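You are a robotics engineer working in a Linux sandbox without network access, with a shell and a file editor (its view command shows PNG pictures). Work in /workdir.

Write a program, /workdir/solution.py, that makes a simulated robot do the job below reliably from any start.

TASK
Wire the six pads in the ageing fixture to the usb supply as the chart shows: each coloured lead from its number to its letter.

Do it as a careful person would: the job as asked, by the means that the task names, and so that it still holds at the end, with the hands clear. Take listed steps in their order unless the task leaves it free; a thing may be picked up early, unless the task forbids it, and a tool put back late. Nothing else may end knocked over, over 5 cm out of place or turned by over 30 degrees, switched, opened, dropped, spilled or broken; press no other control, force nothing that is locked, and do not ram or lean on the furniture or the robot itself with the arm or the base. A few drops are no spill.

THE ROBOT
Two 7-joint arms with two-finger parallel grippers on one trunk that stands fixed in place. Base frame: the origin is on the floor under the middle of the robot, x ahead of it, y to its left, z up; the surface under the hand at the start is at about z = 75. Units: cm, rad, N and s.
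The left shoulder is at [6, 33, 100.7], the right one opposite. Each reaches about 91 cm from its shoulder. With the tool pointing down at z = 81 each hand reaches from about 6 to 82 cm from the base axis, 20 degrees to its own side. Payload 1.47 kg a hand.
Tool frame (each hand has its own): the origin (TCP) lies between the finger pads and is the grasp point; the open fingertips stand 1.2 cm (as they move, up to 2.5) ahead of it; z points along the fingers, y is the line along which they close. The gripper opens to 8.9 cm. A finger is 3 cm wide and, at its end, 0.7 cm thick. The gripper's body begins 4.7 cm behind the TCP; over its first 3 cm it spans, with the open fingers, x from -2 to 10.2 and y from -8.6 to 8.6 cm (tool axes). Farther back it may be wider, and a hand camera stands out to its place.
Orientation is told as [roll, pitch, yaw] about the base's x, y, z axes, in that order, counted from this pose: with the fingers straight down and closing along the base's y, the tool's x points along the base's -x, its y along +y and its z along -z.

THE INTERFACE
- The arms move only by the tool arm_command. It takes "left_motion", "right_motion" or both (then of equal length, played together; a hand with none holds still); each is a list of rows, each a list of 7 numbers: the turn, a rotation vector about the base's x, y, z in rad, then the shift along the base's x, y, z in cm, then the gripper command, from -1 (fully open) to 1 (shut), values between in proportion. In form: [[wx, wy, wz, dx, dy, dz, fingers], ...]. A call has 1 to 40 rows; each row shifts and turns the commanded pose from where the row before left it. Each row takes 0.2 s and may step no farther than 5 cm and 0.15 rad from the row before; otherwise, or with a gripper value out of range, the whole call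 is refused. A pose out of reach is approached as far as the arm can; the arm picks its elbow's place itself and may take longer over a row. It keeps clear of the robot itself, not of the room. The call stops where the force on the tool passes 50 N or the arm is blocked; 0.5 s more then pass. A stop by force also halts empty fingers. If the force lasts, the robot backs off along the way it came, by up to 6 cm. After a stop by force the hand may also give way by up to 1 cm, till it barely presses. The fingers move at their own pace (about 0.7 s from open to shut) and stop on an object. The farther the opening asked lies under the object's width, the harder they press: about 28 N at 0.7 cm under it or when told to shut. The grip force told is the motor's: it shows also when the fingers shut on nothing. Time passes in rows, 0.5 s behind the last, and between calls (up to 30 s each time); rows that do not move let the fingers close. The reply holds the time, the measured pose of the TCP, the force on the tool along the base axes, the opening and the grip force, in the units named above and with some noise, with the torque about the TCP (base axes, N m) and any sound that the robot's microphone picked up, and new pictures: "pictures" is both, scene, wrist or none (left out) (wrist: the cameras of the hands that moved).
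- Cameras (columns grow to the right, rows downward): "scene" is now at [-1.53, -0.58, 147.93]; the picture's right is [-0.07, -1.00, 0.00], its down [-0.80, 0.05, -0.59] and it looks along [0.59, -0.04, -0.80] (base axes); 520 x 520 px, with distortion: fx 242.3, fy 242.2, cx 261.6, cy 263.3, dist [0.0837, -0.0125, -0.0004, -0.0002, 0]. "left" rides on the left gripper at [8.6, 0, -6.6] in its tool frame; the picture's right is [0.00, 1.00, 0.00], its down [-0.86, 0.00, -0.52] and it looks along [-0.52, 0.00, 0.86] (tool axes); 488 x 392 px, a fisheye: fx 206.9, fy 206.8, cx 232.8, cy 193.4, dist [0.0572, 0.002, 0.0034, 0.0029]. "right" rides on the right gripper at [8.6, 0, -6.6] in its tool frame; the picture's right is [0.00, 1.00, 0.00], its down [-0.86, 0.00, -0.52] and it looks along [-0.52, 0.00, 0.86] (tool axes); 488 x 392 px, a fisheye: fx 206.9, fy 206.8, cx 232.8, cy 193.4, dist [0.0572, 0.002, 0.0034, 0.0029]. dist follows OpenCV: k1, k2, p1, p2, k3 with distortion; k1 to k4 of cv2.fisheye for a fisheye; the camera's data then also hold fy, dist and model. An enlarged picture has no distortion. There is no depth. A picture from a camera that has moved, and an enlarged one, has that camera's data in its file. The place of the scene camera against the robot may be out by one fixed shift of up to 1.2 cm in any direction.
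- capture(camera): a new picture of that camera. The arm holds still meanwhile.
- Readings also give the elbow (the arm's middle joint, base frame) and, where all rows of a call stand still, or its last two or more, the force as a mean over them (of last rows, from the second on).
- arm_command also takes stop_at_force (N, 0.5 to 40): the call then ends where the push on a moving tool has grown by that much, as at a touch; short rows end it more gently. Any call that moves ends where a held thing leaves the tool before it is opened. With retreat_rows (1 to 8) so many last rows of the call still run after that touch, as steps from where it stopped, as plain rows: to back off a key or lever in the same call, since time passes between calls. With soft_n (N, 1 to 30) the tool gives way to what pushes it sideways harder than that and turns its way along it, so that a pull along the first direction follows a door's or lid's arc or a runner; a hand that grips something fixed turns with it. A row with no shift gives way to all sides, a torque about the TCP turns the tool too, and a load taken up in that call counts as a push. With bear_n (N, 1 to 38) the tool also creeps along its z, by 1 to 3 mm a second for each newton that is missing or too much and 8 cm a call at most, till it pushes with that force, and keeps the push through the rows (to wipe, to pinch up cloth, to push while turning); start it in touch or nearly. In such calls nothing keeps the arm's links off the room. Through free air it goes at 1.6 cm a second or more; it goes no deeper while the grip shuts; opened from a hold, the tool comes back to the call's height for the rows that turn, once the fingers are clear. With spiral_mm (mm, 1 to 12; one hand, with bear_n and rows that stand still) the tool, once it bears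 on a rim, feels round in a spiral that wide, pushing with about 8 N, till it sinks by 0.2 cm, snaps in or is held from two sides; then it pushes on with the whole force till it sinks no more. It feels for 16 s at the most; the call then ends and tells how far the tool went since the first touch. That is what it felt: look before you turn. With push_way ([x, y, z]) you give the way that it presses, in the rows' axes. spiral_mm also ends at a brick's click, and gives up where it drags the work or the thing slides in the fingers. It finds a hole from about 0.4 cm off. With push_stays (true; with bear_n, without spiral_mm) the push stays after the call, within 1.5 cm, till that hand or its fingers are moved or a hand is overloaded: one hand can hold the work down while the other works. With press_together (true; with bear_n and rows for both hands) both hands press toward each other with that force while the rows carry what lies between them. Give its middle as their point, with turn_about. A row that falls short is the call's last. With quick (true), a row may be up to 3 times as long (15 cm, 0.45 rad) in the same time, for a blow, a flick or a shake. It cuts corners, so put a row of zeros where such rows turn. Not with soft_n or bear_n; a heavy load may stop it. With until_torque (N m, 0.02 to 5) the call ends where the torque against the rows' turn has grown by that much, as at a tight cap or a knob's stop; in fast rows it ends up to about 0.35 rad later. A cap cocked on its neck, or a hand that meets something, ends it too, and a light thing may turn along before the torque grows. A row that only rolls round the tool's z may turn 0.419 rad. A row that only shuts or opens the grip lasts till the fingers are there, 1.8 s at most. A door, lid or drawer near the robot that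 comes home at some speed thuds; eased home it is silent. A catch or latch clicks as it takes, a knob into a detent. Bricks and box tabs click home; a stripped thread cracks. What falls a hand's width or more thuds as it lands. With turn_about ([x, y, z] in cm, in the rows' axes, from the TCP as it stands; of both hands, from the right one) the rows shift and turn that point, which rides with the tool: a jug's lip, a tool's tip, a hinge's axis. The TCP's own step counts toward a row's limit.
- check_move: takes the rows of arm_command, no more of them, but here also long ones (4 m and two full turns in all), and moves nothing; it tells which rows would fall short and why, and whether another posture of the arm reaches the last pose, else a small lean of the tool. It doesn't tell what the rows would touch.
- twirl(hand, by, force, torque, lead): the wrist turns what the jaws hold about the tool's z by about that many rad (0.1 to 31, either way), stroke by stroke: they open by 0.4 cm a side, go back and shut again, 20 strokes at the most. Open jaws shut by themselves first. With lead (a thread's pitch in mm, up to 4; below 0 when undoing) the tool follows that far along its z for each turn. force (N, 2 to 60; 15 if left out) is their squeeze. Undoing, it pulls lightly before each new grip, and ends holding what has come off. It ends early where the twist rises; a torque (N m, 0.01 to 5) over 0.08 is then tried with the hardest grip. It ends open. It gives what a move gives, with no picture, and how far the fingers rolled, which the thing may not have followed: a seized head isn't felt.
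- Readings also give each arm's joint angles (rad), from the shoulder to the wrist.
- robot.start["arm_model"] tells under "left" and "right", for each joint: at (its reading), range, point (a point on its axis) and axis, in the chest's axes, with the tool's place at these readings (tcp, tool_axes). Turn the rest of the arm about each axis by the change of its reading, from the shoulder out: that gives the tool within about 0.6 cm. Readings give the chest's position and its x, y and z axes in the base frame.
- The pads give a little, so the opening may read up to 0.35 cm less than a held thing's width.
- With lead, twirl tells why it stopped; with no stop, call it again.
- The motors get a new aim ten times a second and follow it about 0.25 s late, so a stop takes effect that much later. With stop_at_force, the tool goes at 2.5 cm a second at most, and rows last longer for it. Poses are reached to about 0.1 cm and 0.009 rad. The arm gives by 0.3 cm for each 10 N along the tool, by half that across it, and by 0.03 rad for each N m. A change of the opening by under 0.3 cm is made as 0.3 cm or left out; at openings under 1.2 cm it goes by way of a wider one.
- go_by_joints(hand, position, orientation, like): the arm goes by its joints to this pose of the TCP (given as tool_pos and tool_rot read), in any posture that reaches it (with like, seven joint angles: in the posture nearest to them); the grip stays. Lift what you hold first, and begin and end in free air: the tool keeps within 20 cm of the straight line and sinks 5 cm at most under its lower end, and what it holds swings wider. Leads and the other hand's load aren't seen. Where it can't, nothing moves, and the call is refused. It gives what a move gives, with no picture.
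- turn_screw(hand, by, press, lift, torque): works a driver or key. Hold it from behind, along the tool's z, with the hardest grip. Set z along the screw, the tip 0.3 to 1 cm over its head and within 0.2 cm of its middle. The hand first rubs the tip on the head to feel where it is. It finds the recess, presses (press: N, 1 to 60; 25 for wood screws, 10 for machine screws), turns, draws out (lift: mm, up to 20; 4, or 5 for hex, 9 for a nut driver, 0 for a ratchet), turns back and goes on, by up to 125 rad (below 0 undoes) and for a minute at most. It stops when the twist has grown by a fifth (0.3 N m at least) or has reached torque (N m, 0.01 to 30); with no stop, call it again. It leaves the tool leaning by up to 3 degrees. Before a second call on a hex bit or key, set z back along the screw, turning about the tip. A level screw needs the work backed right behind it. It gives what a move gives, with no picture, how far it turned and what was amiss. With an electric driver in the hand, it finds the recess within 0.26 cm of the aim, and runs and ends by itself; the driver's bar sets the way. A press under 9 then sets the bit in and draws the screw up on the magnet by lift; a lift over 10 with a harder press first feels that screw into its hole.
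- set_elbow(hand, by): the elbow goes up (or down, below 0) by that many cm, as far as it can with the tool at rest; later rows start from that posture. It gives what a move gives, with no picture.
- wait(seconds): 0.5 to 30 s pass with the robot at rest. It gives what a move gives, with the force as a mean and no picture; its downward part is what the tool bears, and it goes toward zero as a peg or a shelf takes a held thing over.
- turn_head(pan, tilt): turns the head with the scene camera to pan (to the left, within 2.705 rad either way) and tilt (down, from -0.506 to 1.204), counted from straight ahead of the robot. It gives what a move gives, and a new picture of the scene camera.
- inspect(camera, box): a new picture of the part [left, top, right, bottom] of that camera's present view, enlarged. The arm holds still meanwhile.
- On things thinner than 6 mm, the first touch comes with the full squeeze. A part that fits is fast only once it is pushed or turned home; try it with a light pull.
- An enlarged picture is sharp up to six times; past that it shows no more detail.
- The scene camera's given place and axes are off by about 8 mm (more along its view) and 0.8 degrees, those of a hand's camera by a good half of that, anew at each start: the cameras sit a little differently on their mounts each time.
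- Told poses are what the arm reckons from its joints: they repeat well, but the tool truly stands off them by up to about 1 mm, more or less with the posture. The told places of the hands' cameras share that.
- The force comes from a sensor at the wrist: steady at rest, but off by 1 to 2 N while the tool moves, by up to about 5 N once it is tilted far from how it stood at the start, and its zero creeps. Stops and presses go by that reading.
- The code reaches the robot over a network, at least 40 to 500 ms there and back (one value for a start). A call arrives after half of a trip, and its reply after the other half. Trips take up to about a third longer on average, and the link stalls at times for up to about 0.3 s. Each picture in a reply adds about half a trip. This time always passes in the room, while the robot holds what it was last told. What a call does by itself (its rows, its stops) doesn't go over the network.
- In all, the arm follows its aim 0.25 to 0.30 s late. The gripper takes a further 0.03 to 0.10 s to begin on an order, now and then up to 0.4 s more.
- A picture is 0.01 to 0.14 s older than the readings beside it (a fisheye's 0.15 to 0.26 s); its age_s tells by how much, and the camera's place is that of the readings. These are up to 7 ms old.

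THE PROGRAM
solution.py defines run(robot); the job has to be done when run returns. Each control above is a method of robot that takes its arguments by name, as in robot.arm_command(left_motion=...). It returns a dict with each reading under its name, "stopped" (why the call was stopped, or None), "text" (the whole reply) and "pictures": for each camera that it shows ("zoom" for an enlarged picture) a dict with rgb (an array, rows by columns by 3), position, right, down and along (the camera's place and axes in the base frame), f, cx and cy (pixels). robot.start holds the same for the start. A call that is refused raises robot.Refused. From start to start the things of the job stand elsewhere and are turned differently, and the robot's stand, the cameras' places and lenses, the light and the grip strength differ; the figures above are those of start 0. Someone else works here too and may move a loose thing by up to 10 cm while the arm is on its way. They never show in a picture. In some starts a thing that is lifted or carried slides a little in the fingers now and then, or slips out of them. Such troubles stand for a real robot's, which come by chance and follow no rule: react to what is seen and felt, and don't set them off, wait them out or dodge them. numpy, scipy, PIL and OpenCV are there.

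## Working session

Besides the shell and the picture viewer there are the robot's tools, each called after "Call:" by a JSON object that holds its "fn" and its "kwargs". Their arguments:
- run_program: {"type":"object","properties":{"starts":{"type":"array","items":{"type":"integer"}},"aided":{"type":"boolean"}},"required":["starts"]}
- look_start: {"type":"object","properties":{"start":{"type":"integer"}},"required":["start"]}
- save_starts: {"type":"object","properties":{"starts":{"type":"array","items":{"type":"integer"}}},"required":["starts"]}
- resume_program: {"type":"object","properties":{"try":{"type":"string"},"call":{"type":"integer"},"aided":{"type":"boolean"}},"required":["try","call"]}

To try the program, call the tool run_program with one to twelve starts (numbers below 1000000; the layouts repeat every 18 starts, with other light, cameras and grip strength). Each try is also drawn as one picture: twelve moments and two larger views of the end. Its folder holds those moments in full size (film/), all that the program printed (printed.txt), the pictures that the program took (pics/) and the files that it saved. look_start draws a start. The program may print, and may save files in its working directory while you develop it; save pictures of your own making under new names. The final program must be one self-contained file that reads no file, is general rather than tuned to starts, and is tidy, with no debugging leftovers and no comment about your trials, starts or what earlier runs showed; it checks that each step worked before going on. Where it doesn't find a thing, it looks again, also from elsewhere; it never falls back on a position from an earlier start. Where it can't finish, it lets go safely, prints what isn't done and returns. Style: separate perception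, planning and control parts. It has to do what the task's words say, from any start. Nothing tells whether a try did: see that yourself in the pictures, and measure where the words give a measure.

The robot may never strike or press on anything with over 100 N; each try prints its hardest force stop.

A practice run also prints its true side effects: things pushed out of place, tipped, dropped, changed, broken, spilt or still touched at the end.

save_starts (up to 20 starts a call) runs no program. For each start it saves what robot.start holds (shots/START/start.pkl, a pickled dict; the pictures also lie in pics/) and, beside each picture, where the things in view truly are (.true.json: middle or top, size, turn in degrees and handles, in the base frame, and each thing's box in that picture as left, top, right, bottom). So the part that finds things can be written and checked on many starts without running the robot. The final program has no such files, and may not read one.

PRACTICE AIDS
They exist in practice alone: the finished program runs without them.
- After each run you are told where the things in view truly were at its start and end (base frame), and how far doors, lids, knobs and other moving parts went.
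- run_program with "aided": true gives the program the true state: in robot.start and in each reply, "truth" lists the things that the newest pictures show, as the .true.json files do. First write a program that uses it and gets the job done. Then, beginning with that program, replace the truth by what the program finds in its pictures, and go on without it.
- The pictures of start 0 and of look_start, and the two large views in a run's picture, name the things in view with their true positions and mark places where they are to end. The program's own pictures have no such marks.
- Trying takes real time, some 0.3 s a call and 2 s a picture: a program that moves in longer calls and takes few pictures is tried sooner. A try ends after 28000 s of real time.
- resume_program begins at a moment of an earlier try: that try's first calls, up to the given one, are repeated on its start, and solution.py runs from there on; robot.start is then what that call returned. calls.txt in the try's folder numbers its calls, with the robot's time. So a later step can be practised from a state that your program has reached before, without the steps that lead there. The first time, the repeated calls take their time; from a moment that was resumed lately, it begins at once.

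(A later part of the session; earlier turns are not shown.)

```bash
cd /workdir && cat src/70_job.py
```

```text
MOST_ACTIONS = 160


class Seating:
    """Pushes a held plug into its socket by feel; tip is where its end is in the tool frame."""

    SEARCH = sorted(product((0, -0.15, 0.15), (0, 0.24, -0.24, 0.48, -0.48, 0.72)),
                    key=lambda spot: np.hypot(spot[0] / 0.08, (spot[1] - 0.03) / 0.26))

    def __init__(self, arm, held, socket):
        self.arm, self.kind, self.socket = arm, held.plug.kind, socket
        self.tip = held.centre - [self.kind.length / 2 + self.kind.tip_length, 0, 0]
        self.level = replace(socket, roll=held.roll)
        self.forward = heading(socket.yaw)
        self.rest, self.home = arm.force, None

    def place(self):
        """How deep in the slot the plug's end is, how far to its left and over it."""
        pose = self.arm.pose
        return self.socket.offset(pose.position + pose.axes() @ self.tip)

    def aimed(self, before, aside=0.0, up=0.0):
        """The pose that has the plug's end this far before the slot, beside it and over it."""
        return self.level.shifted(-before * self.forward + aside * across(self.socket.yaw) + (up - 0.03) * UP
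                                  - self.level.axes() @ self.tip)

    def bear(self, push, shift=0.0):
        """Makes the load on the plug a straight push of this size."""
        self.arm.press(push * self.forward + self.arm.force - self.rest, shift)
        log('  bear', push, self.place().round(2), (self.arm.force - self.rest).round(1), self.arm.reading('wrist_torque'), self.arm.opening, self.arm.rig.sounds) #DBG

    def touch_face(self):
        """Finds how far the plug stands out of the fingers, by a touch over the slot."""
        arm = self.arm
        if not arm.move(self.aimed(1.2, 0, 1.0), step=0.5, stop_at_force=5.0):
            return False
        touched = arm.feel(2.8 * self.forward, 2.5, step=0.15)
        slid = self.place()[0]
        log('  touch %.2f' % slid, touched) #DBG
        self.tip = self.tip + [slid, 0, 0]
        arm.move(arm.pose.shifted(-0.3 * self.forward))
        return touched and slid > -1.0 and -self.tip[0] > FINGER_WIDTH / 2 + self.kind.tip_length - 0.05

    def push_home(self):
        """Pushes harder step by step, rocking the plug if it binds; tells whether it snapped in."""
        arm = self.arm
        for push, rock in ((15, 0), (17, 0), (19, 0), (20, 0), (20, -0.1), (21, 0.18), (22, -0.26), (24, 0)):
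            if arm.rig.heard("snap"):
                return True
            if self.place()[0] > self.kind.tip_length + 0.3:
                return False
            if rock:
                arm.rock(rock * across(self.socket.yaw), self.tip)
            self.bear(push)
        return arm.rig.heard("snap") > 0

    def holds_fast(self):
        """Tries the plug with a light pull."""
        depth = self.place()[0]
        self.bear(-2.5)
        return self.place()[0] > depth - 0.2

    def press_again(self):
        """Takes hold of the seated plug once more and pushes it home, in case its latch has let go."""
        arm = self.arm
        arm.set_opening(self.kind.width + 0.8)
        if (arm.move(self.home.withdrawn(12.0).shifted(-5.0 * self.forward), self.home.withdrawn(3.0))
                and arm.move(self.home, step=0.3, stop_at_force=3.0)):
            arm.grip(0.0)
            self.rest = arm.force
            if self.kind.is_gripped(arm.opening):
                for push in (14, 18, 21, 0):
                    self.bear(push)

    def run(self):
        """Tells whether the plug is seated; if not, it is held clear of the socket."""
        arm, jams = self.arm, 0
        if not self.touch_face():
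            return False
        arm.rig.heard("snap")
        for aside, up in self.SEARCH:
            arm.settle(self.aimed(0.3, aside, up))
            self.rest = arm.force
            log('  probe', aside, up, self.place().round(2)) #DBG
            self.bear(12, -self.place()[0] * self.forward)
            entered = self.place()[0] > 0.08
            if entered and self.push_home() and self.holds_fast():
                self.home = arm.pose
                return True
            if entered or (aside, up) == (0, 0.45): arm.rig.enlarge(arm.hand, box_corners(self.socket.position - 1.5 * self.forward, (5, 3, 2))) #DBG
            arm.press(arm.force - self.rest, -(self.place()[0] + 0.3) * self.forward)
            jams += entered
            if arm.opening < 0.5 or jams == 2 or entered and not self.touch_face():
                break
        return False


class Job:
    """Wires the leads one plug at a time, looking at the table anew before each."""

    def __init__(self, rig, bench):
        self.rig, self.bench = rig, bench
        self.tries, self.seatings = defaultdict(list), {}
        self.seam, self.unexplained_pops = None, 0

    def table_map(self, views, centre, size, step):
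        table = TableMap(views, self.bench.panels, centre, size, step)
        if self.seam:
            table.erase_seam(*self.seam)
        return table

    def overview(self):
        """A map of the table from the head camera; plugs whose sockets show empty count as loose again."""
        bench, panels = self.bench, self.bench.panels
        middle = (panels[0].centre + panels[1].centre) / 2 * [1, 1, 0] + [-17, 0, TABLE_Z]
        views = [self.rig.enlarge("scene", box_corners(middle + [0, y, 0], (38, 48, 0))) for y in (-23, 23)]
        out = {(colour, kind) for colour, kind in bench.seated
               if any(bench.wiring[colour, kind] in find_slots(view, panels[kind is SMALL], 0.5) for view in views)}
        for colour, kind in out: log('  OUT', colour, kind.name) #DBG
        bench.seated -= out
        self.unexplained_pops += self.rig.heard("pop") - len(out)
        self.seam = self.seam or self.table_map(views, middle, (42, 110), 0.08).find_seam(panels[0].yaw)
        return self.table_map(views, middle, (42, 110), 0.08)

    def plugs_in(self, table, colour, kinds):
        tried = [action.plug.centre for kind in kinds for action in self.tries[colour, kind] if isinstance(action, Grip)]
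        return table.plugs(colour, kinds, tried)

    def search(self, wanted):
        """Looks along the table with the hands' cameras for plugs that the head camera doesn't see."""
        found = {}
        for hand, pose in search_poses(self.bench):
            if len(found) == len(wanted):
                break
            arm = self.rig.arms[hand]
            arm.move(pose, settle=1)
            view = self.rig.capture(hand).above(pose.position + pose.axes() @ [FINGER_WIDTH, 0.0, FINGERTIP])
            table = self.table_map([view], pose.position, (44, 44), 0.08)
            arm.park()
            found.update((plug.end, plug) for colour, kind in wanted
                         for plug in self.plugs_in(table, colour, [kind]) if plug.fit > 0.85)
            log('  *search', [describe(p) for p in found.values()]) #DBG
        return list(found.values())

    def find_plugs(self, table):
        """The loose plugs; one that is needed and can't be found gets a stand-in at the end of its cord."""
        bench = self.bench
        plugs = [plug for colour in COLOURS for plug in self.plugs_in(table, colour, bench.loose_kinds(colour))]
        wanted = [end for end in bench.wiring if end not in bench.seated and end not in [plug.end for plug in plugs]
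                  and (not plugs or len(bench.loose_kinds(end[0])) == 1)]
        plugs += self.search(wanted)
        twins = [bench.seated_plug(colour, kind.other) for colour, kind in wanted
                 if (colour, kind.other) in bench.seated and (colour, kind) not in [plug.end for plug in plugs]]
        return plugs + list(filter(None, map(table.lost_plug, twins)))

    def look_closely(self, arm, grip):
        """The grip, planned anew from the hand's own picture; None if there is none."""
        arm.set_opening(grip.opening)
        pose = look_pose(grip, self.bench)
        if not arm.move(pose.shifted([-4, 0, 3]), pose, settle=1):
            return None
        near = grip.plug.centre
        view = self.rig.enlarge(arm.hand, box_corners(near - 2 * heading(grip.plug.yaw), (13, 13, 0)))
        table = self.table_map([view], near, (26, 26), 0.05)
        fits = [table.fit_plug(grip.plug.colour, kind, near) for kind in self.bench.loose_kinds(grip.plug.colour)]
        plug = max(fits, key=lambda plug: plug.score)
        log('  close', [describe(p) for p in fits]) #DBG
        if plug.fit < 0.4:
            return None
        around, tries = Surroundings(table, plug), self.tries[plug.end]
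        purpose = MOVE if grip.only_to_move else self.bench.purpose(plug)
        grip = plan_grip(around, self.bench, [arm.hand], tries, purpose)
        return grip and replace(grip, landing=plan_landing(around, grip, self.bench, tries))

    def reach_round(self, arm, grip):
        """Brings the open fingers to just over the plug; among other cords they come in shut."""
        hover = grip.hover()
        landing = grip.landing or hover
        arm.set_opening(0.0 if grip.landing else grip.opening)
        if not arm.move(landing.withdrawn(5.0), landing.withdrawn(1.5 if grip.landing else 0.5), step=3.0):
            return False
        if grip.landing:
            arm.feel(landing.position - arm.pose.position, 2.5, step=0.25)
            show(arm, '  landed %.2f' % (arm.pose.position[2] - landing.position[2])) #DBG
            hover = hover.shifted(max(arm.pose.position[2] - landing.position[2], 0.0) * UP)
            if not arm.move(hover, step=0.3, stop_at_force=3.0):
                show(arm, '  entry failed') #DBG
                return False
            arm.grip(grip.opening)
        arm.settle(hover.withdrawn(0.0 if grip.landing else 0.4))
        return True

    def take(self, arm, grip):
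        """Lowers the fingers round the plug and shuts them; gives the width of what they hold."""
        if not self.reach_round(arm, grip):
            return 0.0
        onto_table = grip.pose.roll != 0
        pose = grip.pose.withdrawn(-0.15 * onto_table)
        if grip.entry.any():
            arm.feel(pose.position + grip.entry - arm.pose.position, 2.5, step=0.2)
            show(arm, '  entered %.2f' % (arm.pose.position[2] - grip.pose.position[2])) #DBG
            rise = max(arm.pose.position[2] - grip.pose.position[2], 0.0) + 0.1 * onto_table
            if not arm.move(grip.pose.shifted(rise * UP), step=0.25, stop_at_force=4.0):
                show(arm, '  slide failed') #DBG
                return 0.0
        arm.feel(pose.position - arm.pose.position, 2.5, step=0.2)
        show(arm, '  down %.2f' % (arm.pose.position[2] - grip.pose.position[2])) #DBG
        if arm.pose.position[2] > grip.pose.position[2] + 0.4:
            arm.move(arm.pose.withdrawn(0.12))
        arm.grip(0.0)
        show(arm, '  grip') #DBG
        if arm.opening > grip.plug.kind.width + 0.14 and not onto_table:
            arm.grip(arm.opening + 0.7)
            arm.settle(arm.pose.withdrawn(0.25))
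            arm.grip(0.0)
            show(arm, '  high') #DBG
        return arm.opening

    def let_go(self, arm):
        """Opens and draws back; away from the boxes the fingers spread, so that nothing stays wedged in them."""
        if arm.fingers > 0:
            arm.grip(max(arm.opening + 0.7, 1.3))
        if self.bench.gap(arm.pose.position) > ROOM + 1.5:
            arm.move(arm.pose.withdrawn(0.9))
            arm.grip(4.6)
        arm.move(arm.pose.withdrawn(5.0), step=1.5)

    def carry(self, arm, poses):
        """Carries the held lead through the poses, giving way to a snag; tells whether it got there."""
        width = arm.opening
        for pose in poses:
            arrived = (arm.move(pose, step=0.5, stop_at_force=3.5)
                       or abs(arm.opening - width) < 0.2 and arm.move(pose, step=0.25, stop_at_force=3.5))
            show(arm, '  carried') #DBG
            if not arrived or abs(arm.opening - width) > 0.2:
                return False
        return True

    def lay_down(self, arm, held, table):
        """Lays the held plug on a free spot, or failing that on the table below."""
        goal = plan_laying(arm.hand, arm.pose, held, table, self.bench)
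        if goal is None or not self.carry(arm, carry_path(arm.pose, goal, self.bench)):
            here = carry_path(arm.pose, arm.pose, self.bench)[0]
            goal = replace(here, position=here.position * [1, 1, 0] + (TABLE_Z + FINGERTIP) * UP)
        if arm.opening > 0.5:
            arm.move(goal.shifted(1.2 * UP), step=0.5, stop_at_force=3.0)
            arm.feel((goal.position[2] - arm.pose.position[2]) * UP, 2.5, step=0.2)
        show(arm, '  laid') #DBG

    def sweep(self, arm, sweep):
        """Brings the shut fingertips straight down behind a plug and draws it out from the box."""
        arm.set_opening(0.0)
        if (arm.move(sweep.pose.withdrawn(12.0).shifted(2.0 * UP), sweep.pose.withdrawn(6.0).shifted(3.0 * UP))
                and arm.move(sweep.pose.shifted(2.0 * UP), step=0.5, stop_at_force=4.0)):
            arm.settle(sweep.pose.shifted(1.3 * UP))
            arm.feel(-1.5 * UP, 2.5, step=0.2)
            show(arm, '  down %.2f' % (arm.pose.position[2] - sweep.pose.position[2])) #DBG
            if arm.pose.position[2] < sweep.pose.position[2] + 0.6:
                arm.move(arm.pose.shifted(sweep.way), step=0.3, stop_at_force=8.0)
                show(arm, '  swept') #DBG
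                arm.move(arm.pose.shifted(0.6 * self.bench.forward))
        arm.move(arm.pose.shifted(2.0 * UP), arm.pose.withdrawn(8.0), step=1.5)

    def pull(self, arm, pull):
        """Grips a cord and draws its plug along the table."""
        arm.set_opening(CORD + 1.4)
        if arm.move(pull.pose.withdrawn(12.0).shifted([-3, 0, 0]), pull.pose.withdrawn(6.0), pull.pose.withdrawn(2.0)):
            arm.settle(pull.pose.withdrawn(0.9))
            arm.feel(-1.05 * UP, 2.5, step=0.2)
            show(arm, '  down %.2f' % (arm.pose.position[2] - pull.pose.position[2])) #DBG
            arm.grip(0.0)
            show(arm, '  grip') #DBG
            if abs(arm.opening - CORD) < 0.16:
                self.carry(arm, [arm.pose.withdrawn(0.6), pull.goal.withdrawn(pull.rise), pull.goal.withdrawn(0.3)])
        self.let_go(arm)

    def examine(self, arm, held):
        """The hold, with the plug's roll; the opening tells it where the plug is held square."""
        kind, pose = held.plug.kind, arm.pose
        if -0.14 < arm.opening - kind.width < 0.055:
            return replace(held, roll=0.0)
        if arm.opening < kind.height + 0.08:
            return replace(held, roll=np.pi / 2)
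        view = self.rig.enlarge(arm.hand, pose.position + box_corners(held.centre, (7, 4, 3)) @ pose.axes().T)
        roll = held_roll(view, pose, held, arm.opening) #DBG
        log('  *roll%d' % round(np.degrees(roll))) #DBG
        keep(view, hand=arm.hand, pose=pose.vector(), held=held.centre, flipped=held.flipped, colour=held.plug.colour, kind=kind.name, error=self.rig.errors[arm.hand], width=arm.opening) #DBG
        return replace(held, roll=held_roll(view, pose, held, arm.opening))

    def hand_over(self, giver, held):
        """Passes a plug to the other hand in the air; gives that hand's hold, or None."""
        taker = self.rig.arms[OTHER[giver.hand]]
        offer, take, taken = plan_handover(giver.hand, held, self.bench)
        upright = replace(offer, roll=0.0)
        if not self.carry(giver, carry_path(giver.pose, upright, self.bench)[:2] + [upright, offer]):
            return None
        giver.settle(offer)
        taker.set_opening(3.6)
        if taker.move(take.withdrawn(15.0), take.withdrawn(5.0)) and taker.move(take, step=0.3, stop_at_force=3.0):
            taker.settle(take)
            taker.grip(0.0)
        show(taker, '  *passed') #DBG
        passed = held.plug.kind.is_gripped(taker.opening)
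        leaving, staying = (giver, taker) if passed else (taker, giver)
        leaving.grip(3.0)
        leaving.move(leaving.pose.withdrawn(12.0), step=1.5)
        leaving.park()
        self.carry(staying, [replace(staying.pose, roll=0.0)])
        return taken if passed else None

    def seat(self, arm, held):
        """Carries the held plug to its socket and pushes it home; tells whether it is seated."""
        plug, bench = held.plug, self.bench
        seating = Seating(arm, held, bench.socket(*plug.end))
        fits = abs(held.roll) < 0.2 or abs(held.roll) < 0.9 and bench.is_clear(seating.aimed(-plug.kind.tip_length), 0.01)
        if not (fits and self.carry(arm, carry_path(arm.pose, seating.aimed(1.2), bench)) and seating.run()):
            if abs(held.roll) > 0.2:
                bench.rolled.add(plug.end)
            return False
        bench.rolled.discard(plug.end)
        bench.seated.add(plug.end)
        self.seatings[plug.end] = seating
        panel = bench.panels[plug.kind is SMALL]
        panel.centre = panel.centre + 0.6 * (held.roll == 0) * seating.place()[1] * across(panel.yaw)
        return True

    def lift(self, arm, grip):
        """Lifts a gripped plug; gives the hold, and whether that is sure enough to go on with."""
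        plug, taken = grip.plug, arm.pose
        freed = taken.withdrawn(0.3).shifted(grip.escape + 0.15 * np.linalg.norm(grip.escape) * UP)
        lifted = self.carry(arm, [freed, freed.withdrawn(CARRY_Z - freed.position[2])])
        held = Held(plug, (plug.centre - taken.position) @ taken.axes() * [1, 0, 1],
                    np.cos(taken.yaw - plug.yaw) < 0)
        if lifted:
            held = self.examine(arm, held)
            standing = span_across(plug.kind, taken.roll - held.roll + np.pi / 2)
            held.centre[2] -= (standing - plug.kind.height) / 2
        return held, lifted and taken.position[2] < grip.pose.position[2] + 0.45

    def deliver(self, arm, grip, table):
        """Takes a gripped plug to its socket, or else to where that will be easier."""
        held, sure = self.lift(arm, grip)
        if sure and grip.purpose == PASS:
            taken = self.hand_over(arm, held)
            sure = taken is not None
            if sure:
                arm = self.rig.arms[OTHER[arm.hand]]
                held = self.examine(arm, taken)
        if not (sure and grip.purpose != MOVE and self.seat(arm, held)) and arm.opening > 0.5:
            self.lay_down(arm, held, table)
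        return arm

    def handle(self, arm, grip, table):
        """Takes hold of a plug and does with it what the grip is for."""
        plug, width = grip.plug, self.take(arm, grip)
        if plug.kind.is_gripped(width):
            if width < plug.kind.width - 0.14:
                self.bench.rolled.add(plug.end)
            elif width < plug.kind.width + 0.14:
                self.bench.rolled.discard(plug.end)
            if grip.purpose in (MOVE, self.bench.purpose(plug)):
                arm = self.deliver(arm, grip, table)
        self.let_go(arm)

    def perform(self, action, planner):
        """Carries out an action, or the better one that a closer look at the plug suggests."""
        if isinstance(action, Grip):
            planned, grip = action, self.look_closely(self.rig.arms[action.hand], action)
            action = grip if grip and grip.cost < EASY else cheapest([grip, planner.dislodge(planned.plug)])
            if not isinstance(action, Grip):
                self.tries[planned.plug.end].append(planned)
                self.rig.park()
            if action is None:
                return
            log('  plan', describe(action)) #DBG
        arm = self.rig.arms[action.hand]
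        if isinstance(action, Grip):
            self.handle(arm, action, planner.table)
        elif isinstance(action, Pull):
            self.pull(arm, action)
        else:
            self.sweep(arm, action)
        self.tries[action.plug.end].append(action)
        self.rig.park()

    def press_all_again(self):
        for seating in self.seatings.values():
            seating.press_again()
            self.let_go(seating.arm)
            self.rig.park()
        self.unexplained_pops = 0

    def run(self):
        bench, idle = self.bench, 0
        for _ in range(MOST_ACTIONS):
            if self.rig.readings['time'] > TIME_CAP: break #DBG
            table = self.overview()
            if len(bench.seated) == len(bench.wiring):
                if self.unexplained_pops <= 0:
                    return
                log('  *again') #DBG
                self.press_all_again()
                continue
            planner = Planner(table, self.find_plugs(table), bench, self.tries)
            action = planner.next_action()
            idle = 0 if action else idle + 1
            if idle == 3:
                raise Unfinished("no way was found to get at a plug")
            if action:
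                log('%.0f' % self.rig.readings['time'], 'seated', len(bench.seated), 'seen', len(planner.plugs), describe(action)) #DBG
                self.perform(action, planner)
        raise Unfinished("too many tries were needed")

    def missing(self):
        return [f"the {colour} lead's {kind.name} plug" for colour, kind in self.bench.wiring
                if (colour, kind) not in self.bench.seated]


def run(robot):
    rig, job = Rig(robot), None
    try:
        rig.park()
        panels, wide = survey_panels(rig)
        wiring, views = survey_chart(rig, panels, wide)
        job = Job(rig, Bench(calibrate(rig, panels, views), wiring))
        job.run()
    except (Unfinished, robot.Refused) as trouble:
        print(f"Not done ({trouble}). Not plugged in:", ", ".join(job.missing()) if job else "all leads")
        for arm in rig.arms.values() if job else ():
            job.let_go(arm)
        rig.park()
    finish(job) #DBG
```

```bash
cd /workdir && cat src/40_plan.py
```

```text
# =============================================================================
# Planning
# =============================================================================

REACH = (30.0, 70.0)       # of the wrist from the shoulder, seen from above
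LEAD_SPAN = 40.0           # how far a plug may be laid from its seated twin
CARRY_Z = 84.0
OVERHANG = 0.6             # of a plug's body past the fingers, in the best grip
BITE = 0.7                 # of a plug's body in the fingers that pass it to the other hand
ROOM = 6.6                 # from a box, for an upright grip on a plug that lies along it
OUTER = 20.0               # from the boxes, where a lead may hang over the table's edge
EASY = 4.5                 # the cost of a grip under which no other way is weighed
SEAT, PASS, MOVE = "seat", "pass", "move"       # what a plug is taken for
OTHER = {"left": "right", "right": "left"}


@dataclass(frozen=True)
class Pose:
    """A place of the TCP; yaw counts on past a full turn, as the wrist winds."""
    position: np.ndarray
    yaw: float
    pitch: float = 0.0
    roll: float = 0.0

    def vector(self):
        return np.array([*self.position, self.roll, self.pitch, self.yaw])

    def axes(self):
        return tool_axes(self.roll, self.pitch, self.yaw)

    def shifted(self, shift):
        return replace(self, position=self.position + shift)

    def withdrawn(self, distance):
        return self.shifted(-distance * self.axes()[:, 2])

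    def offset(self, points):
        """How far points lie ahead of this pose, to its left and over it."""
        return (points - self.position) @ np.array([heading(self.yaw), across(self.yaw), UP]).T


@dataclass
class Grip:
    """A way to take hold of a plug.

    The fingers come down at entry from the pose and slide to it, which pushes
    other cords off the plug; the escape draws the plug out from under them.
    """
    plug: Plug
    hand: str
    pose: Pose
    cost: float
    opening: float
    entry: np.ndarray
    escape: np.ndarray
    purpose: str
    landing: Pose = None
    only_to_move: bool = False

    def hover(self):
        """The pose from which the fingers go down, with their tips just over the plug."""
        return self.pose.shifted(self.entry).withdrawn(self.plug.height)


@dataclass
class Held:
    """A plug between the fingers: its middle in the tool frame, and its roll against the tool."""
    plug: Plug
    centre: np.ndarray
    flipped: bool
    roll: float = 0.0


@dataclass
class Sweep:
    """A push along the table with the shut fingers."""
    plug: Plug
    hand: str
    pose: Pose
    cost: float
    way: np.ndarray


@dataclass
class Pull:
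    """A grip on a plug's cord, the pose to which it is drawn, and how far it rises on the way."""
    plug: Plug
    hand: str
    pose: Pose
    cost: float
    goal: Pose
    rise: float


def bearing(hand, position):
    """The heading from a hand's shoulder to a position."""
    return np.arctan2(position[1] - 33.0 * SIDE[hand], position[0] - 6.0)


def wound(hand, position, yaw):
    """The yaw, give or take full turns, that lies in the wrist's range."""
    first = bearing(hand, position) - 0.15 * SIDE[hand]
    return first + SIDE[hand] * (SIDE[hand] * (yaw - first) % (2 * np.pi))


def stretch(hand, position):
    """How far a position is from a hand's shoulder, seen from above."""
    return np.hypot(position[0] - 6.0, position[1] - 33.0 * SIDE[hand])


def in_reach(hand, pose):
    return all(REACH[0] < stretch(hand, part.position) < REACH[1] for part in (pose, pose.withdrawn(25.0)))


def gripper_hull():
    """Points on the nearly shut gripper and its camera, in the tool frame."""
    heights = np.arange(0, 14, 0.2)
    widths = np.interp(heights, [0, 1.8, 1.9, 4.5, 6.0, 6.4, 6.85, 7.2], [1.6, 1.75, 2.25, 2.65, 3.7, 4.35, 5.5, 6.1])
    return np.array([(x, side * min(width, 3.0 if x > 3 else width), FINGERTIP - height)
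                     for height, width in zip(heights, widths) for side in (-1, 0, 1)
                     for x in ((-1.5, 0, 1.5) if height < 7.2 else (-2.0, 2.5, 5.4) if height < 8.4 else (-2.0, 2.5, 10.2))])


HULL = gripper_hull()


class Bench:
    """The two boxes, the socket for each plug, and which plugs are seated or lie on their edge."""

    def __init__(self, panels, wiring):
        self.panels, self.wiring, self.seated, self.rolled = panels, wiring, set(), set()
        self.forward = heading(panels[0].yaw)

    def socket(self, colour, kind):
        panel = self.panels[kind is SMALL]
        return Pose(panel.sockets()[self.wiring[colour, kind]], panel.yaw)

    def purpose(self, plug):
        """A plug on its edge has to be passed from hand to hand to be held by its sides."""
        return PASS if plug.end in self.rolled else SEAT

    def hands_for(self, plug):
        """The hands that can start a plug on the way to its socket."""
        place = self.socket(*plug.end).position - 1.5 * self.forward
        nearest = min(SIDE, key=lambda hand: stretch(hand, place))
        if self.purpose(plug) == PASS:
            return [OTHER[nearest]]
        return [hand for hand in SIDE if hand == nearest or stretch(hand, place) < REACH[1]]

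    def can_fetch(self, plug, place):
        """Whether a plug could go to its socket from a place."""
        return any(all(REACH[0] < stretch(hand, place + [0, y, 0]) < REACH[1] for y in (-4, 4))
                   for hand in self.hands_for(plug))

    def seated_plug(self, colour, kind):
        socket = self.socket(colour, kind)
        return Plug(colour, kind, socket.position - kind.length / 2 * self.forward, socket.yaw)

    def loose_kinds(self, colour):
        return [kind for kind in (WIDE, SMALL) if (colour, kind) not in self.seated]

    def gap(self, point):
        return min(panel.distance(point) for panel in self.panels)

    def may_drag(self, plug, way):
        """Whether a plug may go that way: a lead that is loose at both ends could slide off the table."""
        return len(self.loose_kinds(plug.colour)) < 2 or self.gap(plug.centre + way) < OUTER or way @ self.forward > -0.5

    def clears_plugs(self, pose):
        """Whether the gripper keeps off the seated plugs."""
        points = pose.position + HULL @ pose.axes().T
        return not any((np.abs(self.socket(*end).offset(points) + [2, 0, 0]) < [2, 1.0, 0.7]).all(1).any()
                       for end in self.seated)

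    def is_clear(self, pose, margin=0.2):
        """Whether the gripper keeps off the boxes, the seated plugs and what stands behind the faces."""
        points = pose.position + HULL @ pose.axes().T
        for panel in self.panels:
            low = points[:, 2] < TABLE_Z + BOX_HEIGHT + margin / 4
            behind = (points - panel.centre) @ heading(panel.yaw) > 3.0
            if np.any((panel.distance(points) < margin) & (low | behind)):
                return False
        return self.clears_plugs(pose)

    def shade(self, end, point):
        """How much a seated plug and the start of its cord would be in the way to a point (0 to 1)."""
        ahead, aside, _ = self.socket(*end).offset(point)
        return float((0.6 * ramp(ahead, -7, 2) + 0.4 * ramp(ahead, -11, 4)) * (1 - ramp(abs(aside), 3.5, 2)))

    def burial(self, colour, point):
        """How likely a lead is to hang across a point once both its plugs are seated."""
        first, second = (self.socket(colour, kind) for kind in (WIDE, SMALL))
        ahead, aside, _ = first.shifted((second.position - first.position) / 2).offset(point)
        span = np.linalg.norm(second.position - first.position)
        sag = 0.6 * (52 - span) * max(1 - (2 * aside / span) ** 2, 0) ** 0.7
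        spread = 2 + 0.25 * sag
        return (sag > 0) * 2 / spread * np.exp(-0.5 * ((ahead + 4 + sag) / spread) ** 2)


def holding_pose(hand, point, yaw, opening, lean, height):
    """The pose that has the point between the fingertips, the lower one at a height over the table."""
    axis = tool_axes(lean, 0.0, yaw)[:, 2]
    z = TABLE_Z + height + FINGERTIP * np.cos(lean) + (opening / 2 + FINGER_THICKNESS) * abs(np.sin(lean))
    position = point + axis * (z - point[2]) / axis[2]
    return Pose(position, wound(hand, position, yaw), 0.0, lean)


def footing(around, point, yaw, opening):
    """How badly fingers of this opening would be hindered in coming down round a point."""
    return np.dot([1.0, 12.0, 4.0], around.areas(point, yaw, FINGER_WIDTH + 0.5, opening + 1.65))


def repeats(pose, earlier):
    """How many of the earlier poses were at about this place."""
    return sum(np.linalg.norm(other.position - pose.position) < 0.8 for other in earlier if other)


def vain_tries(plug, tries, way):
    """The earlier tries of one way (Grip, Sweep or Pull) that left the plug where it now lies."""
    return [earlier for earlier in tries
            if isinstance(earlier, way) and np.linalg.norm(earlier.plug.centre - plug.centre) < 2.0]


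def cheapest(actions):
    return min(filter(None, actions), key=lambda action: action.cost, default=None)


def body_grips(around, bench, hands, purpose):
    """The grips on a plug's body; those that don't serve the purpose can still move it."""
    plug, kind, ahead = around.plug, around.plug.kind, heading(around.plug.yaw)
    narrow, roomy = kind.width + 0.65, kind.width + 1.2
    on_body, on_tip = around.crossings()
    for overhang in (OVERHANG, 0.9, 1.15, 1.5, 1.85, -0.1, -0.7, -1.3, -1.9, BITE - FINGER_WIDTH):
        point = plug.centre + (kind.length / 2 - overhang - FINGER_WIDTH / 2) * ahead + 0.1 * UP
        slides = (0.0, 1.0, -1.0, 2.0, -2.0) if overhang > 0 else (0.0,)
        hindrances = [footing(around, point + slide * ahead, plug.yaw, narrow) for slide in slides]
        free = footing(around, point, plug.yaw, roomy) < 0.1
        for hand, flip in product(hands, (0.0, np.pi)):
            poses = (holding_pose(hand, point, plug.yaw + flip, narrow, lean, 0.15 * (lean == 0))
                     for lean in (0.0, 0.09, -0.09, 0.17, -0.17))
            pose = next((pose for pose in poses if bench.is_clear(pose)), None)
            if pose is None or not in_reach(hand, pose):
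                continue
            serves = hand in bench.hands_for(plug) and {
                SEAT: not flip and OVERHANG <= overhang <= kind.length - 1.3,
                PASS: flip and not pose.roll and overhang == BITE - FINGER_WIDTH, MOVE: False}[purpose]
            cost = (0.0 if serves and purpose == PASS else abs(overhang - OVERHANG)) + 5 * (not serves)
            cost += 0.5 * bool(flip) + 4 * abs(pose.roll) + 0.3 * hindrances[0]
            for slide, hindrance in zip(slides, hindrances):
                escape = (-2.5 * np.sign(overhang) if on_tip or on_body and slide <= 0 else 3.0 * (slide > 0)) * ahead
                yield Grip(plug, hand, pose, cost + hindrance + 0.2 * abs(slide),
                           roomy if free and not (pose.roll or slide) else narrow,
                           slide * ahead, escape, purpose if serves else MOVE)


def plan_grip(around, bench, hands, tries, purpose):
    """The best grip on a plug, or None; what has failed where the plug now lies counts against."""
    failed = [earlier.hover() for earlier in vain_tries(around.plug, tries, Grip)]
    grips = list(body_grips(around, bench, hands, purpose))
    for grip in grips:
        twists = grip.purpose == SEAT and grip.plug.kind is WIDE and grip.hand == "right"
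        grip.cost += (0.1 * abs(grip.pose.yaw) + 0.5 * twists + 1.5 * len(failed) + 2 * repeats(grip.hover(), failed)
                      + 0.15 * sum(earlier.hand == grip.hand for earlier in tries[1:]))
    for grip in sorted(grips, key=lambda grip: grip.cost):
        if bench.is_clear(grip.pose.shifted(grip.entry)):
            freed = grip.pose.shifted(grip.escape + 0.3 * UP)
            can_escape = in_reach(grip.hand, freed) and bench.is_clear(freed) and bench.may_drag(grip.plug, grip.escape)
            return replace(grip, escape=grip.escape * can_escape)
    return None


def plan_landing(around, grip, bench, tries):
    """Where the fingers come down shut, if other cords lie so near that open ones might take them in."""
    def clutter(pose, width):
        tips = pose.withdrawn(-FINGERTIP).position + 0.2 * heading(pose.yaw)
        return around.areas(tips, pose.yaw, FINGER_WIDTH + 0.8, width)[0]

    hover, options = grip.hover(), []
    if clutter(hover, grip.opening + 1.75) < 0.15:
        return None
    for radius, turn in ((0.0, 0.0), *product((1.0, 2.0, 3.0, 4.0), np.radians(np.arange(0, 360, 30)))):
        pose = hover.shifted(radius * heading(hover.yaw + turn))
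        if not radius or in_reach(grip.hand, pose) and bench.is_clear(pose):
            used = repeats(pose, [earlier.landing for earlier in tries if isinstance(earlier, Grip)])
            options.append((clutter(pose, 1.7) + 0.12 * radius + 0.5 * used, pose))
    return min(options, key=lambda option: option[0])[1]


def plan_handover(hand, held, bench):
    """The pose in which a hand offers a plug that it has by the front, and the other hand's pose and hold."""
    plug, side, yaw = held.plug, SIDE[hand], bench.panels[0].yaw
    place = (bench.socket(plug.colour, WIDE).position + bench.socket(plug.colour, SMALL).position) / 2
    place = np.array([place[0] - 18.0, np.clip(place[1], -8.0, 8.0), TABLE_Z + 15.0])
    between_hands = np.clip((side * held.roll - np.pi / 4) % np.pi + np.pi / 4, np.pi / 2, np.pi)
    offer, take = (Pose(place, yaw + turn, 0.0, side * between_hands / 2) for turn in (side * np.pi, 0.0))
    taken = Held(plug, np.array([plug.kind.length / 2 - BITE - 0.4 - FINGER_WIDTH / 2, 0.0, 2.0]), False)
    return offer.shifted(-offer.axes() @ held.centre), take.shifted(-take.axes() @ taken.centre), taken


def plan_sweep(table, plug, bench, tries):
    """A sweep that brings a plug out from close by a box, by its body or its cord; or None."""
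    failed, sweeps = [earlier.pose for earlier in vain_tries(plug, tries, Sweep)], []
    body = plug.centre + np.linspace(1.0, -1.0, 5)[:, None] * plug.kind.length / 2 * heading(plug.yaw)
    line = np.vstack([body, table.trace_cord(plug, 8.0)])
    rooms = np.array([bench.gap(point) for point in line]) - np.where(np.arange(len(line)) < 5, 1.9, 1.1)
    for index, hand, side in product(range(2, len(line), 2), SIDE, (-1, 1)):
        point, back = line[index] * [1, 1, 0] + TABLE_Z * UP, np.linalg.norm(line[index] - plug.centre)
        room = rooms[np.abs((line - point) @ across(bench.panels[0].yaw)) < FINGER_WIDTH / 2 + 0.3].min()
        start, end = max(room - 0.7, 0.85), ROOM - 1.2 + min(0.6 * back, 3.0)
        pose = holding_pose(hand, point + (bench.gap(point) - start) * bench.forward,
                            bench.panels[0].yaw + side * np.pi / 2, 0.0, -0.5 * side, 0.0)
        way = (start - end) * bench.forward
        if (end > bench.gap(point) - 0.8 and in_reach(hand, pose)
                and all(bench.clears_plugs(pose.shifted(share * way)) for share in (0.0, 0.3))):
            cost = (5.5 + 0.3 * back + 8 * max(start - room, 0) + 0.1 * abs(pose.yaw)
                    + len(failed) + 2 * repeats(pose, failed))
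            sweeps.append(Sweep(plug, hand, pose, cost, way))
    return cheapest(sweeps)


def cord_holds(table, plug, bench):
    """The places to grip a plug's cord: (point, heading toward the plug, length of cord to it, hindrance)."""
    cord, clutter = table.trace_cord(plug, 32.0), table.clutter()
    for index in range(3, len(cord) - 2, 2):
        point, yaw = cord[index], np.arctan2(*(cord[index - 2] - cord[index + 2])[1::-1])
        beside = sum(table.area(clutter, point + side * 1.2 * across(yaw), yaw, FINGER_WIDTH + 1.0, 1.4)
                     for side in (-1, 1))
        hidden = sum(table.lies_over(colour, cord[max(index - 4, 0):index + 5])
                     for colour in COLOURS if colour != plug.colour)
        shade = max((bench.shade(end, point) for end in bench.seated), default=0.0)
        yield point, yaw, np.linalg.norm(plug.tail() - plug.centre) + 0.5 * index, 2 * beside + 4 * hidden + 4 * shade


def plan_pull(table, plug, twin, bench, tries):
    """The best way to draw a plug into the open by its cord, or None; twin is the lead's other plug, if known."""
    crowd = table.blurred(sum(table.shares[colour] for colour in COLOURS if colour != plug.colour), 1.5)
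    margin, options = table.margin(), []
    failed = [earlier.pose for earlier in vain_tries(plug, tries, Pull)]
    hangs = not plug.score and table.at(margin, [plug.centre])[0] < 0.5
    rise = 12.0 if hangs else 1.3
    for point, yaw, run, hindrance in cord_holds(table, plug, bench):
        for turn, length in product(np.linspace(-1.5, 1.5, 7), (6.0, 9.0, 12.0, 16.0, 20.0)):
            goal = point - length * heading(yaw + turn)
            line = (plug.centre - goal) * [1, 1, 0]
            spot = goal + run * line / np.linalg.norm(line)
            slack = np.linalg.norm(point - twin.centre) if hangs else LEAD_LENGTH - run - 5.0
            overdrawn = np.linalg.norm(goal + rise * UP - twin.centre) - slack if twin else 0.0
            margins = table.at(margin, [goal, spot])
            if (np.linalg.norm(line) < run + 3.0 or margins[0] < 3.0 or bench.gap(goal) < ROOM + 2.0
                    or not bench.may_drag(plug, goal - point) or overdrawn > 0 and twin.end in bench.seated):
                continue
            cost = (3.5 + hindrance + 0.1 * run + (0.08 - 0.3 * hangs) * length + 0.5 * abs(turn) + 0.4 * max(overdrawn, 0)
                    + 40 * table.at(crowd, [spot])[0] + max(ROOM + 3.0 - bench.gap(spot), 0) + max(5.0 - margins[1], 0)
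                    + 0.4 * max(length / 2 + 3.0 - run, 0) + 3 * (not bench.can_fetch(plug, spot))
                    + (max(4.0 - np.linalg.norm(spot - twin.centre), 0) if twin else 0.0))
            for hand, flip in product(SIDE, (0.0, np.pi)):
                pose = holding_pose(hand, point, yaw + flip, 0.0, 0.0, 0.0)
                there = Pose(pose.position + goal - point, pose.yaw + wrap(np.arctan2(line[1], line[0]) - yaw))
                cost_there = cost + 0.1 * abs(pose.yaw) + len(failed) + 3 * repeats(pose, failed)
                options.append(Pull(plug, hand, pose, cost_there, there, rise))
    return next((pull for pull in sorted(options, key=lambda pull: pull.cost)
                 if in_reach(pull.hand, pull.pose) and in_reach(pull.hand, pull.goal)
                 and abs(wound(pull.hand, pull.goal.position, pull.goal.yaw) - pull.goal.yaw) < 1
                 and bench.is_clear(pull.pose, 0.5) and bench.is_clear(pull.goal, 0.5)), None)


def plan_order(table, plugs, bench, tries):
    """The loose plugs by lead, in the order that leaves the fewest of them covered."""
    leads, cords = defaultdict(list), {plug.end: table.trace_cord(plug, LEAD_LENGTH / 2) for plug in plugs}
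    for plug in plugs:
        leads[plug.colour].append(plug)

    def harm(first, second):
        covered = sum(5 * max(bench.shade(plug.end, other.centre) for plug in leads[first])
                      + 3 * bench.burial(first, other.centre) for other in leads[second])
        beneath = sum(5 * min(table.cover(plug, second) / 0.3, 1)
                      + 1.5 * min(table.lies_over(second, cords[plug.end]) / 0.3, 1) for plug in leads[first])
        return (covered + beneath + 0.05 * bench.gap(leads[first][0].centre) + 20 * (len(bench.loose_kinds(second)) < 2)
                + 4 * max(max(len(tries[plug.end]) for plug in leads[first]) - 12, 0))

    harms = {pair: harm(*pair) for pair in permutations(leads, 2)}
    order = min(permutations(leads), key=lambda order: sum(harms[pair] for pair in combinations(order, 2)))
    return [leads[colour] for colour in order]


class Planner:
    """Picks what to do next from a view of the table; tries holds the earlier actions on each plug."""

    def __init__(self, table, plugs, bench, tries):
        self.table, self.plugs, self.bench, self.tries = table, plugs, bench, tries

    def twin(self, plug):
        end = plug.colour, plug.kind.other
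        if end in self.bench.seated:
            return self.bench.seated_plug(*end)
        return next((other for other in self.plugs if other.end == end), None)

    def grip(self, plug, purpose=None):
        """The best grip on a plug; None for the stand-in of one that doesn't show."""
        if not plug.score:
            return None
        return plan_grip(Surroundings(self.table, plug), self.bench, SIDE, self.tries[plug.end],
                         purpose or self.bench.purpose(plug))

    def move_first(self, in_the_way):
        """A good grip that moves one of these plugs aside, or None."""
        grips = (self.grip(plug, MOVE) for plug in in_the_way if len(self.tries[plug.end]) < 3)
        return next((replace(grip, only_to_move=True) for grip in grips if grip and grip.cost < 11), None)

    def dislodge(self, plug):
        """The best way to bring a plug into the open without a grip on it, or None."""
        tries = self.tries[plug.end]
        actions = [plan_pull(self.table, plug, self.twin(plug), self.bench, tries)]
        if self.bench.gap(plug.centre) < ROOM + 0.5:
            actions.append(plan_sweep(self.table, plug, self.bench, tries))
        return cheapest(actions)

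    def action(self, plug):
        grip = self.grip(plug)
        return grip if grip and grip.cost < EASY else cheapest([grip, self.dislodge(plug)])

    def cost_as_first(self, action):
        """The cost of an action, with what it would do to the lead's other plug if that is still loose."""
        plug, twin, bench = action.plug, self.twin(action.plug), self.bench
        if twin is None or twin.end in bench.seated:
            return action.cost
        return (0.3 * action.cost + 0.5 * max(np.linalg.norm(twin.centre - bench.socket(*plug.end).position) - 28, 0)
                + 1.5 * (bench.gap(twin.centre) < bench.gap(plug.centre)) + 8 * bench.shade(plug.end, twin.centre))

    def make_room(self, action):
        """The action, unless another plug has to be moved out of its way first."""
        if not isinstance(action, Sweep):
            return action
        plug = action.plug
        return self.move_first(other for other in self.plugs if other is not plug
                               and np.linalg.norm(other.centre - plug.centre - action.way) < 4.0) or action

    def next_action(self):
        """Plugs that seated ones would shut in are fetched out first; then the leads go in one by one."""
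        bench = self.bench
        for plug in sorted(self.plugs, key=lambda plug: bench.gap(plug.centre)):
            action = bench.gap(plug.centre) < ROOM and len(self.tries[plug.end]) < 8 and self.action(plug)
            if action and not isinstance(action, Grip):
                return self.make_room(action)
            if action and action.purpose == MOVE:
                return replace(action, only_to_move=True)
        leads = plan_order(self.table, self.plugs, bench, self.tries)
        shaded = self.move_first(other for first, second in combinations(leads, 2) for other in second
                                 if any(bench.shade(plug.end, other.centre) > 0.75 for plug in first))
        if shaded:
            return shaded
        for lead in leads:
            actions = [action for action in map(self.action, lead) if action]
            if actions:
                return self.make_room(min(actions, key=self.cost_as_first))
        return None


def look_pose(grip, bench):
    """A pose from which the hand's camera looks steeply down on the plug."""
    centre = grip.plug.centre * [1, 1, 0] + (TABLE_Z + 11.8) * UP
    for ahead, back in ((4, 0), (2, 0), (0, 0), (2, 3), (0, 3), (0, 6)):
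        pose = Pose(centre + ahead * heading(grip.pose.yaw) - back * bench.forward, grip.pose.yaw)
        if in_reach(grip.hand, pose) and bench.is_clear(pose, 0.8):
            return pose
    return grip.pose.withdrawn(9.0)


def search_poses(bench):
    """Hands and poses for a look along the table from either side."""
    middle = (bench.panels[0].centre + bench.panels[1].centre) / 2
    for aside, hand in product((0.0, 22.0), SIDE):
        position = (middle - 14.0 * bench.forward) * [1, 1, 0] + [0, SIDE[hand] * aside, TABLE_Z + 17.0]
        yield hand, Pose(position, SIDE[hand] * np.pi / 2)


def plan_laying(hand, pose, held, table, bench):
    """The pose that lays a held plug on a free spot from which it can go to its socket, or None."""
    plug, yaw, options = held.plug, pose.yaw + np.pi * held.flipped, []
    here = (pose.position + pose.axes() @ held.centre) * [1, 1, 0] + plug.centre[2] * UP
    target, twin = bench.socket(*plug.end), (plug.colour, plug.kind.other)
    clutter, margin = table.blurred(table.clutter(), 0.6), table.margin()
    footprint = patch(-1.2 * heading(yaw), heading(yaw), across(yaw), 9.0, 5.0, 0.5)
    others = sum(table.shares[colour] for colour in COLOURS if colour != plug.colour)
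    for spot in patch(here, heading(0.0), across(0.0), 61, 61, 1.0).reshape(-1, 3):
        shift = spot - here
        if (np.linalg.norm(spot - plug.centre) < 5 or table.at(margin, [spot])[0] < 7 or bench.gap(spot) < ROOM + 3.5
                or not bench.may_drag(plug, spot - plug.centre)
                or twin in bench.seated and np.linalg.norm(spot - bench.socket(*twin).position) > LEAD_SPAN):
            continue
        crossed = table.at(others, np.linspace(here, spot, 60)).mean() / CORD
        cost = (30 * table.at(clutter, spot + footprint).mean() + (0.15 + 0.6 * crossed) * np.linalg.norm(shift)
                + 0.1 * max(-shift @ heading(yaw), 0) + 0.03 * np.linalg.norm(spot - target.position))
        options.append((cost, spot))
    for _, spot in sorted(options, key=lambda option: option[0]):
        goal = holding_pose(hand, spot + held.centre[0] * heading(pose.yaw), pose.yaw, 0.0, 0.0, 0.0)
        if (abs(goal.yaw - pose.yaw) < 1 and in_reach(hand, goal) and bench.is_clear(goal, 1.0)
                and bench.can_fetch(plug, spot)):
            return goal
    return None


def carry_path(start, goal, bench):
    """Poses at carrying height from start to over the goal; the turn is made well off the boxes."""
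    def raised(pose, distance):
        position = pose.position * [1, 1, 0] + CARRY_Z * UP
        beyond = (position - bench.panels[0].centre) @ bench.forward + distance
        return Pose(position - max(beyond, 0) * bench.forward, pose.yaw)

    distance = 11.0 if abs(start.yaw - goal.yaw) > 2.2 else 7.0
    return [raised(start, distance), replace(raised(goal, distance), roll=goal.roll),
            replace(raised(goal, 0.0), roll=goal.roll)]
```

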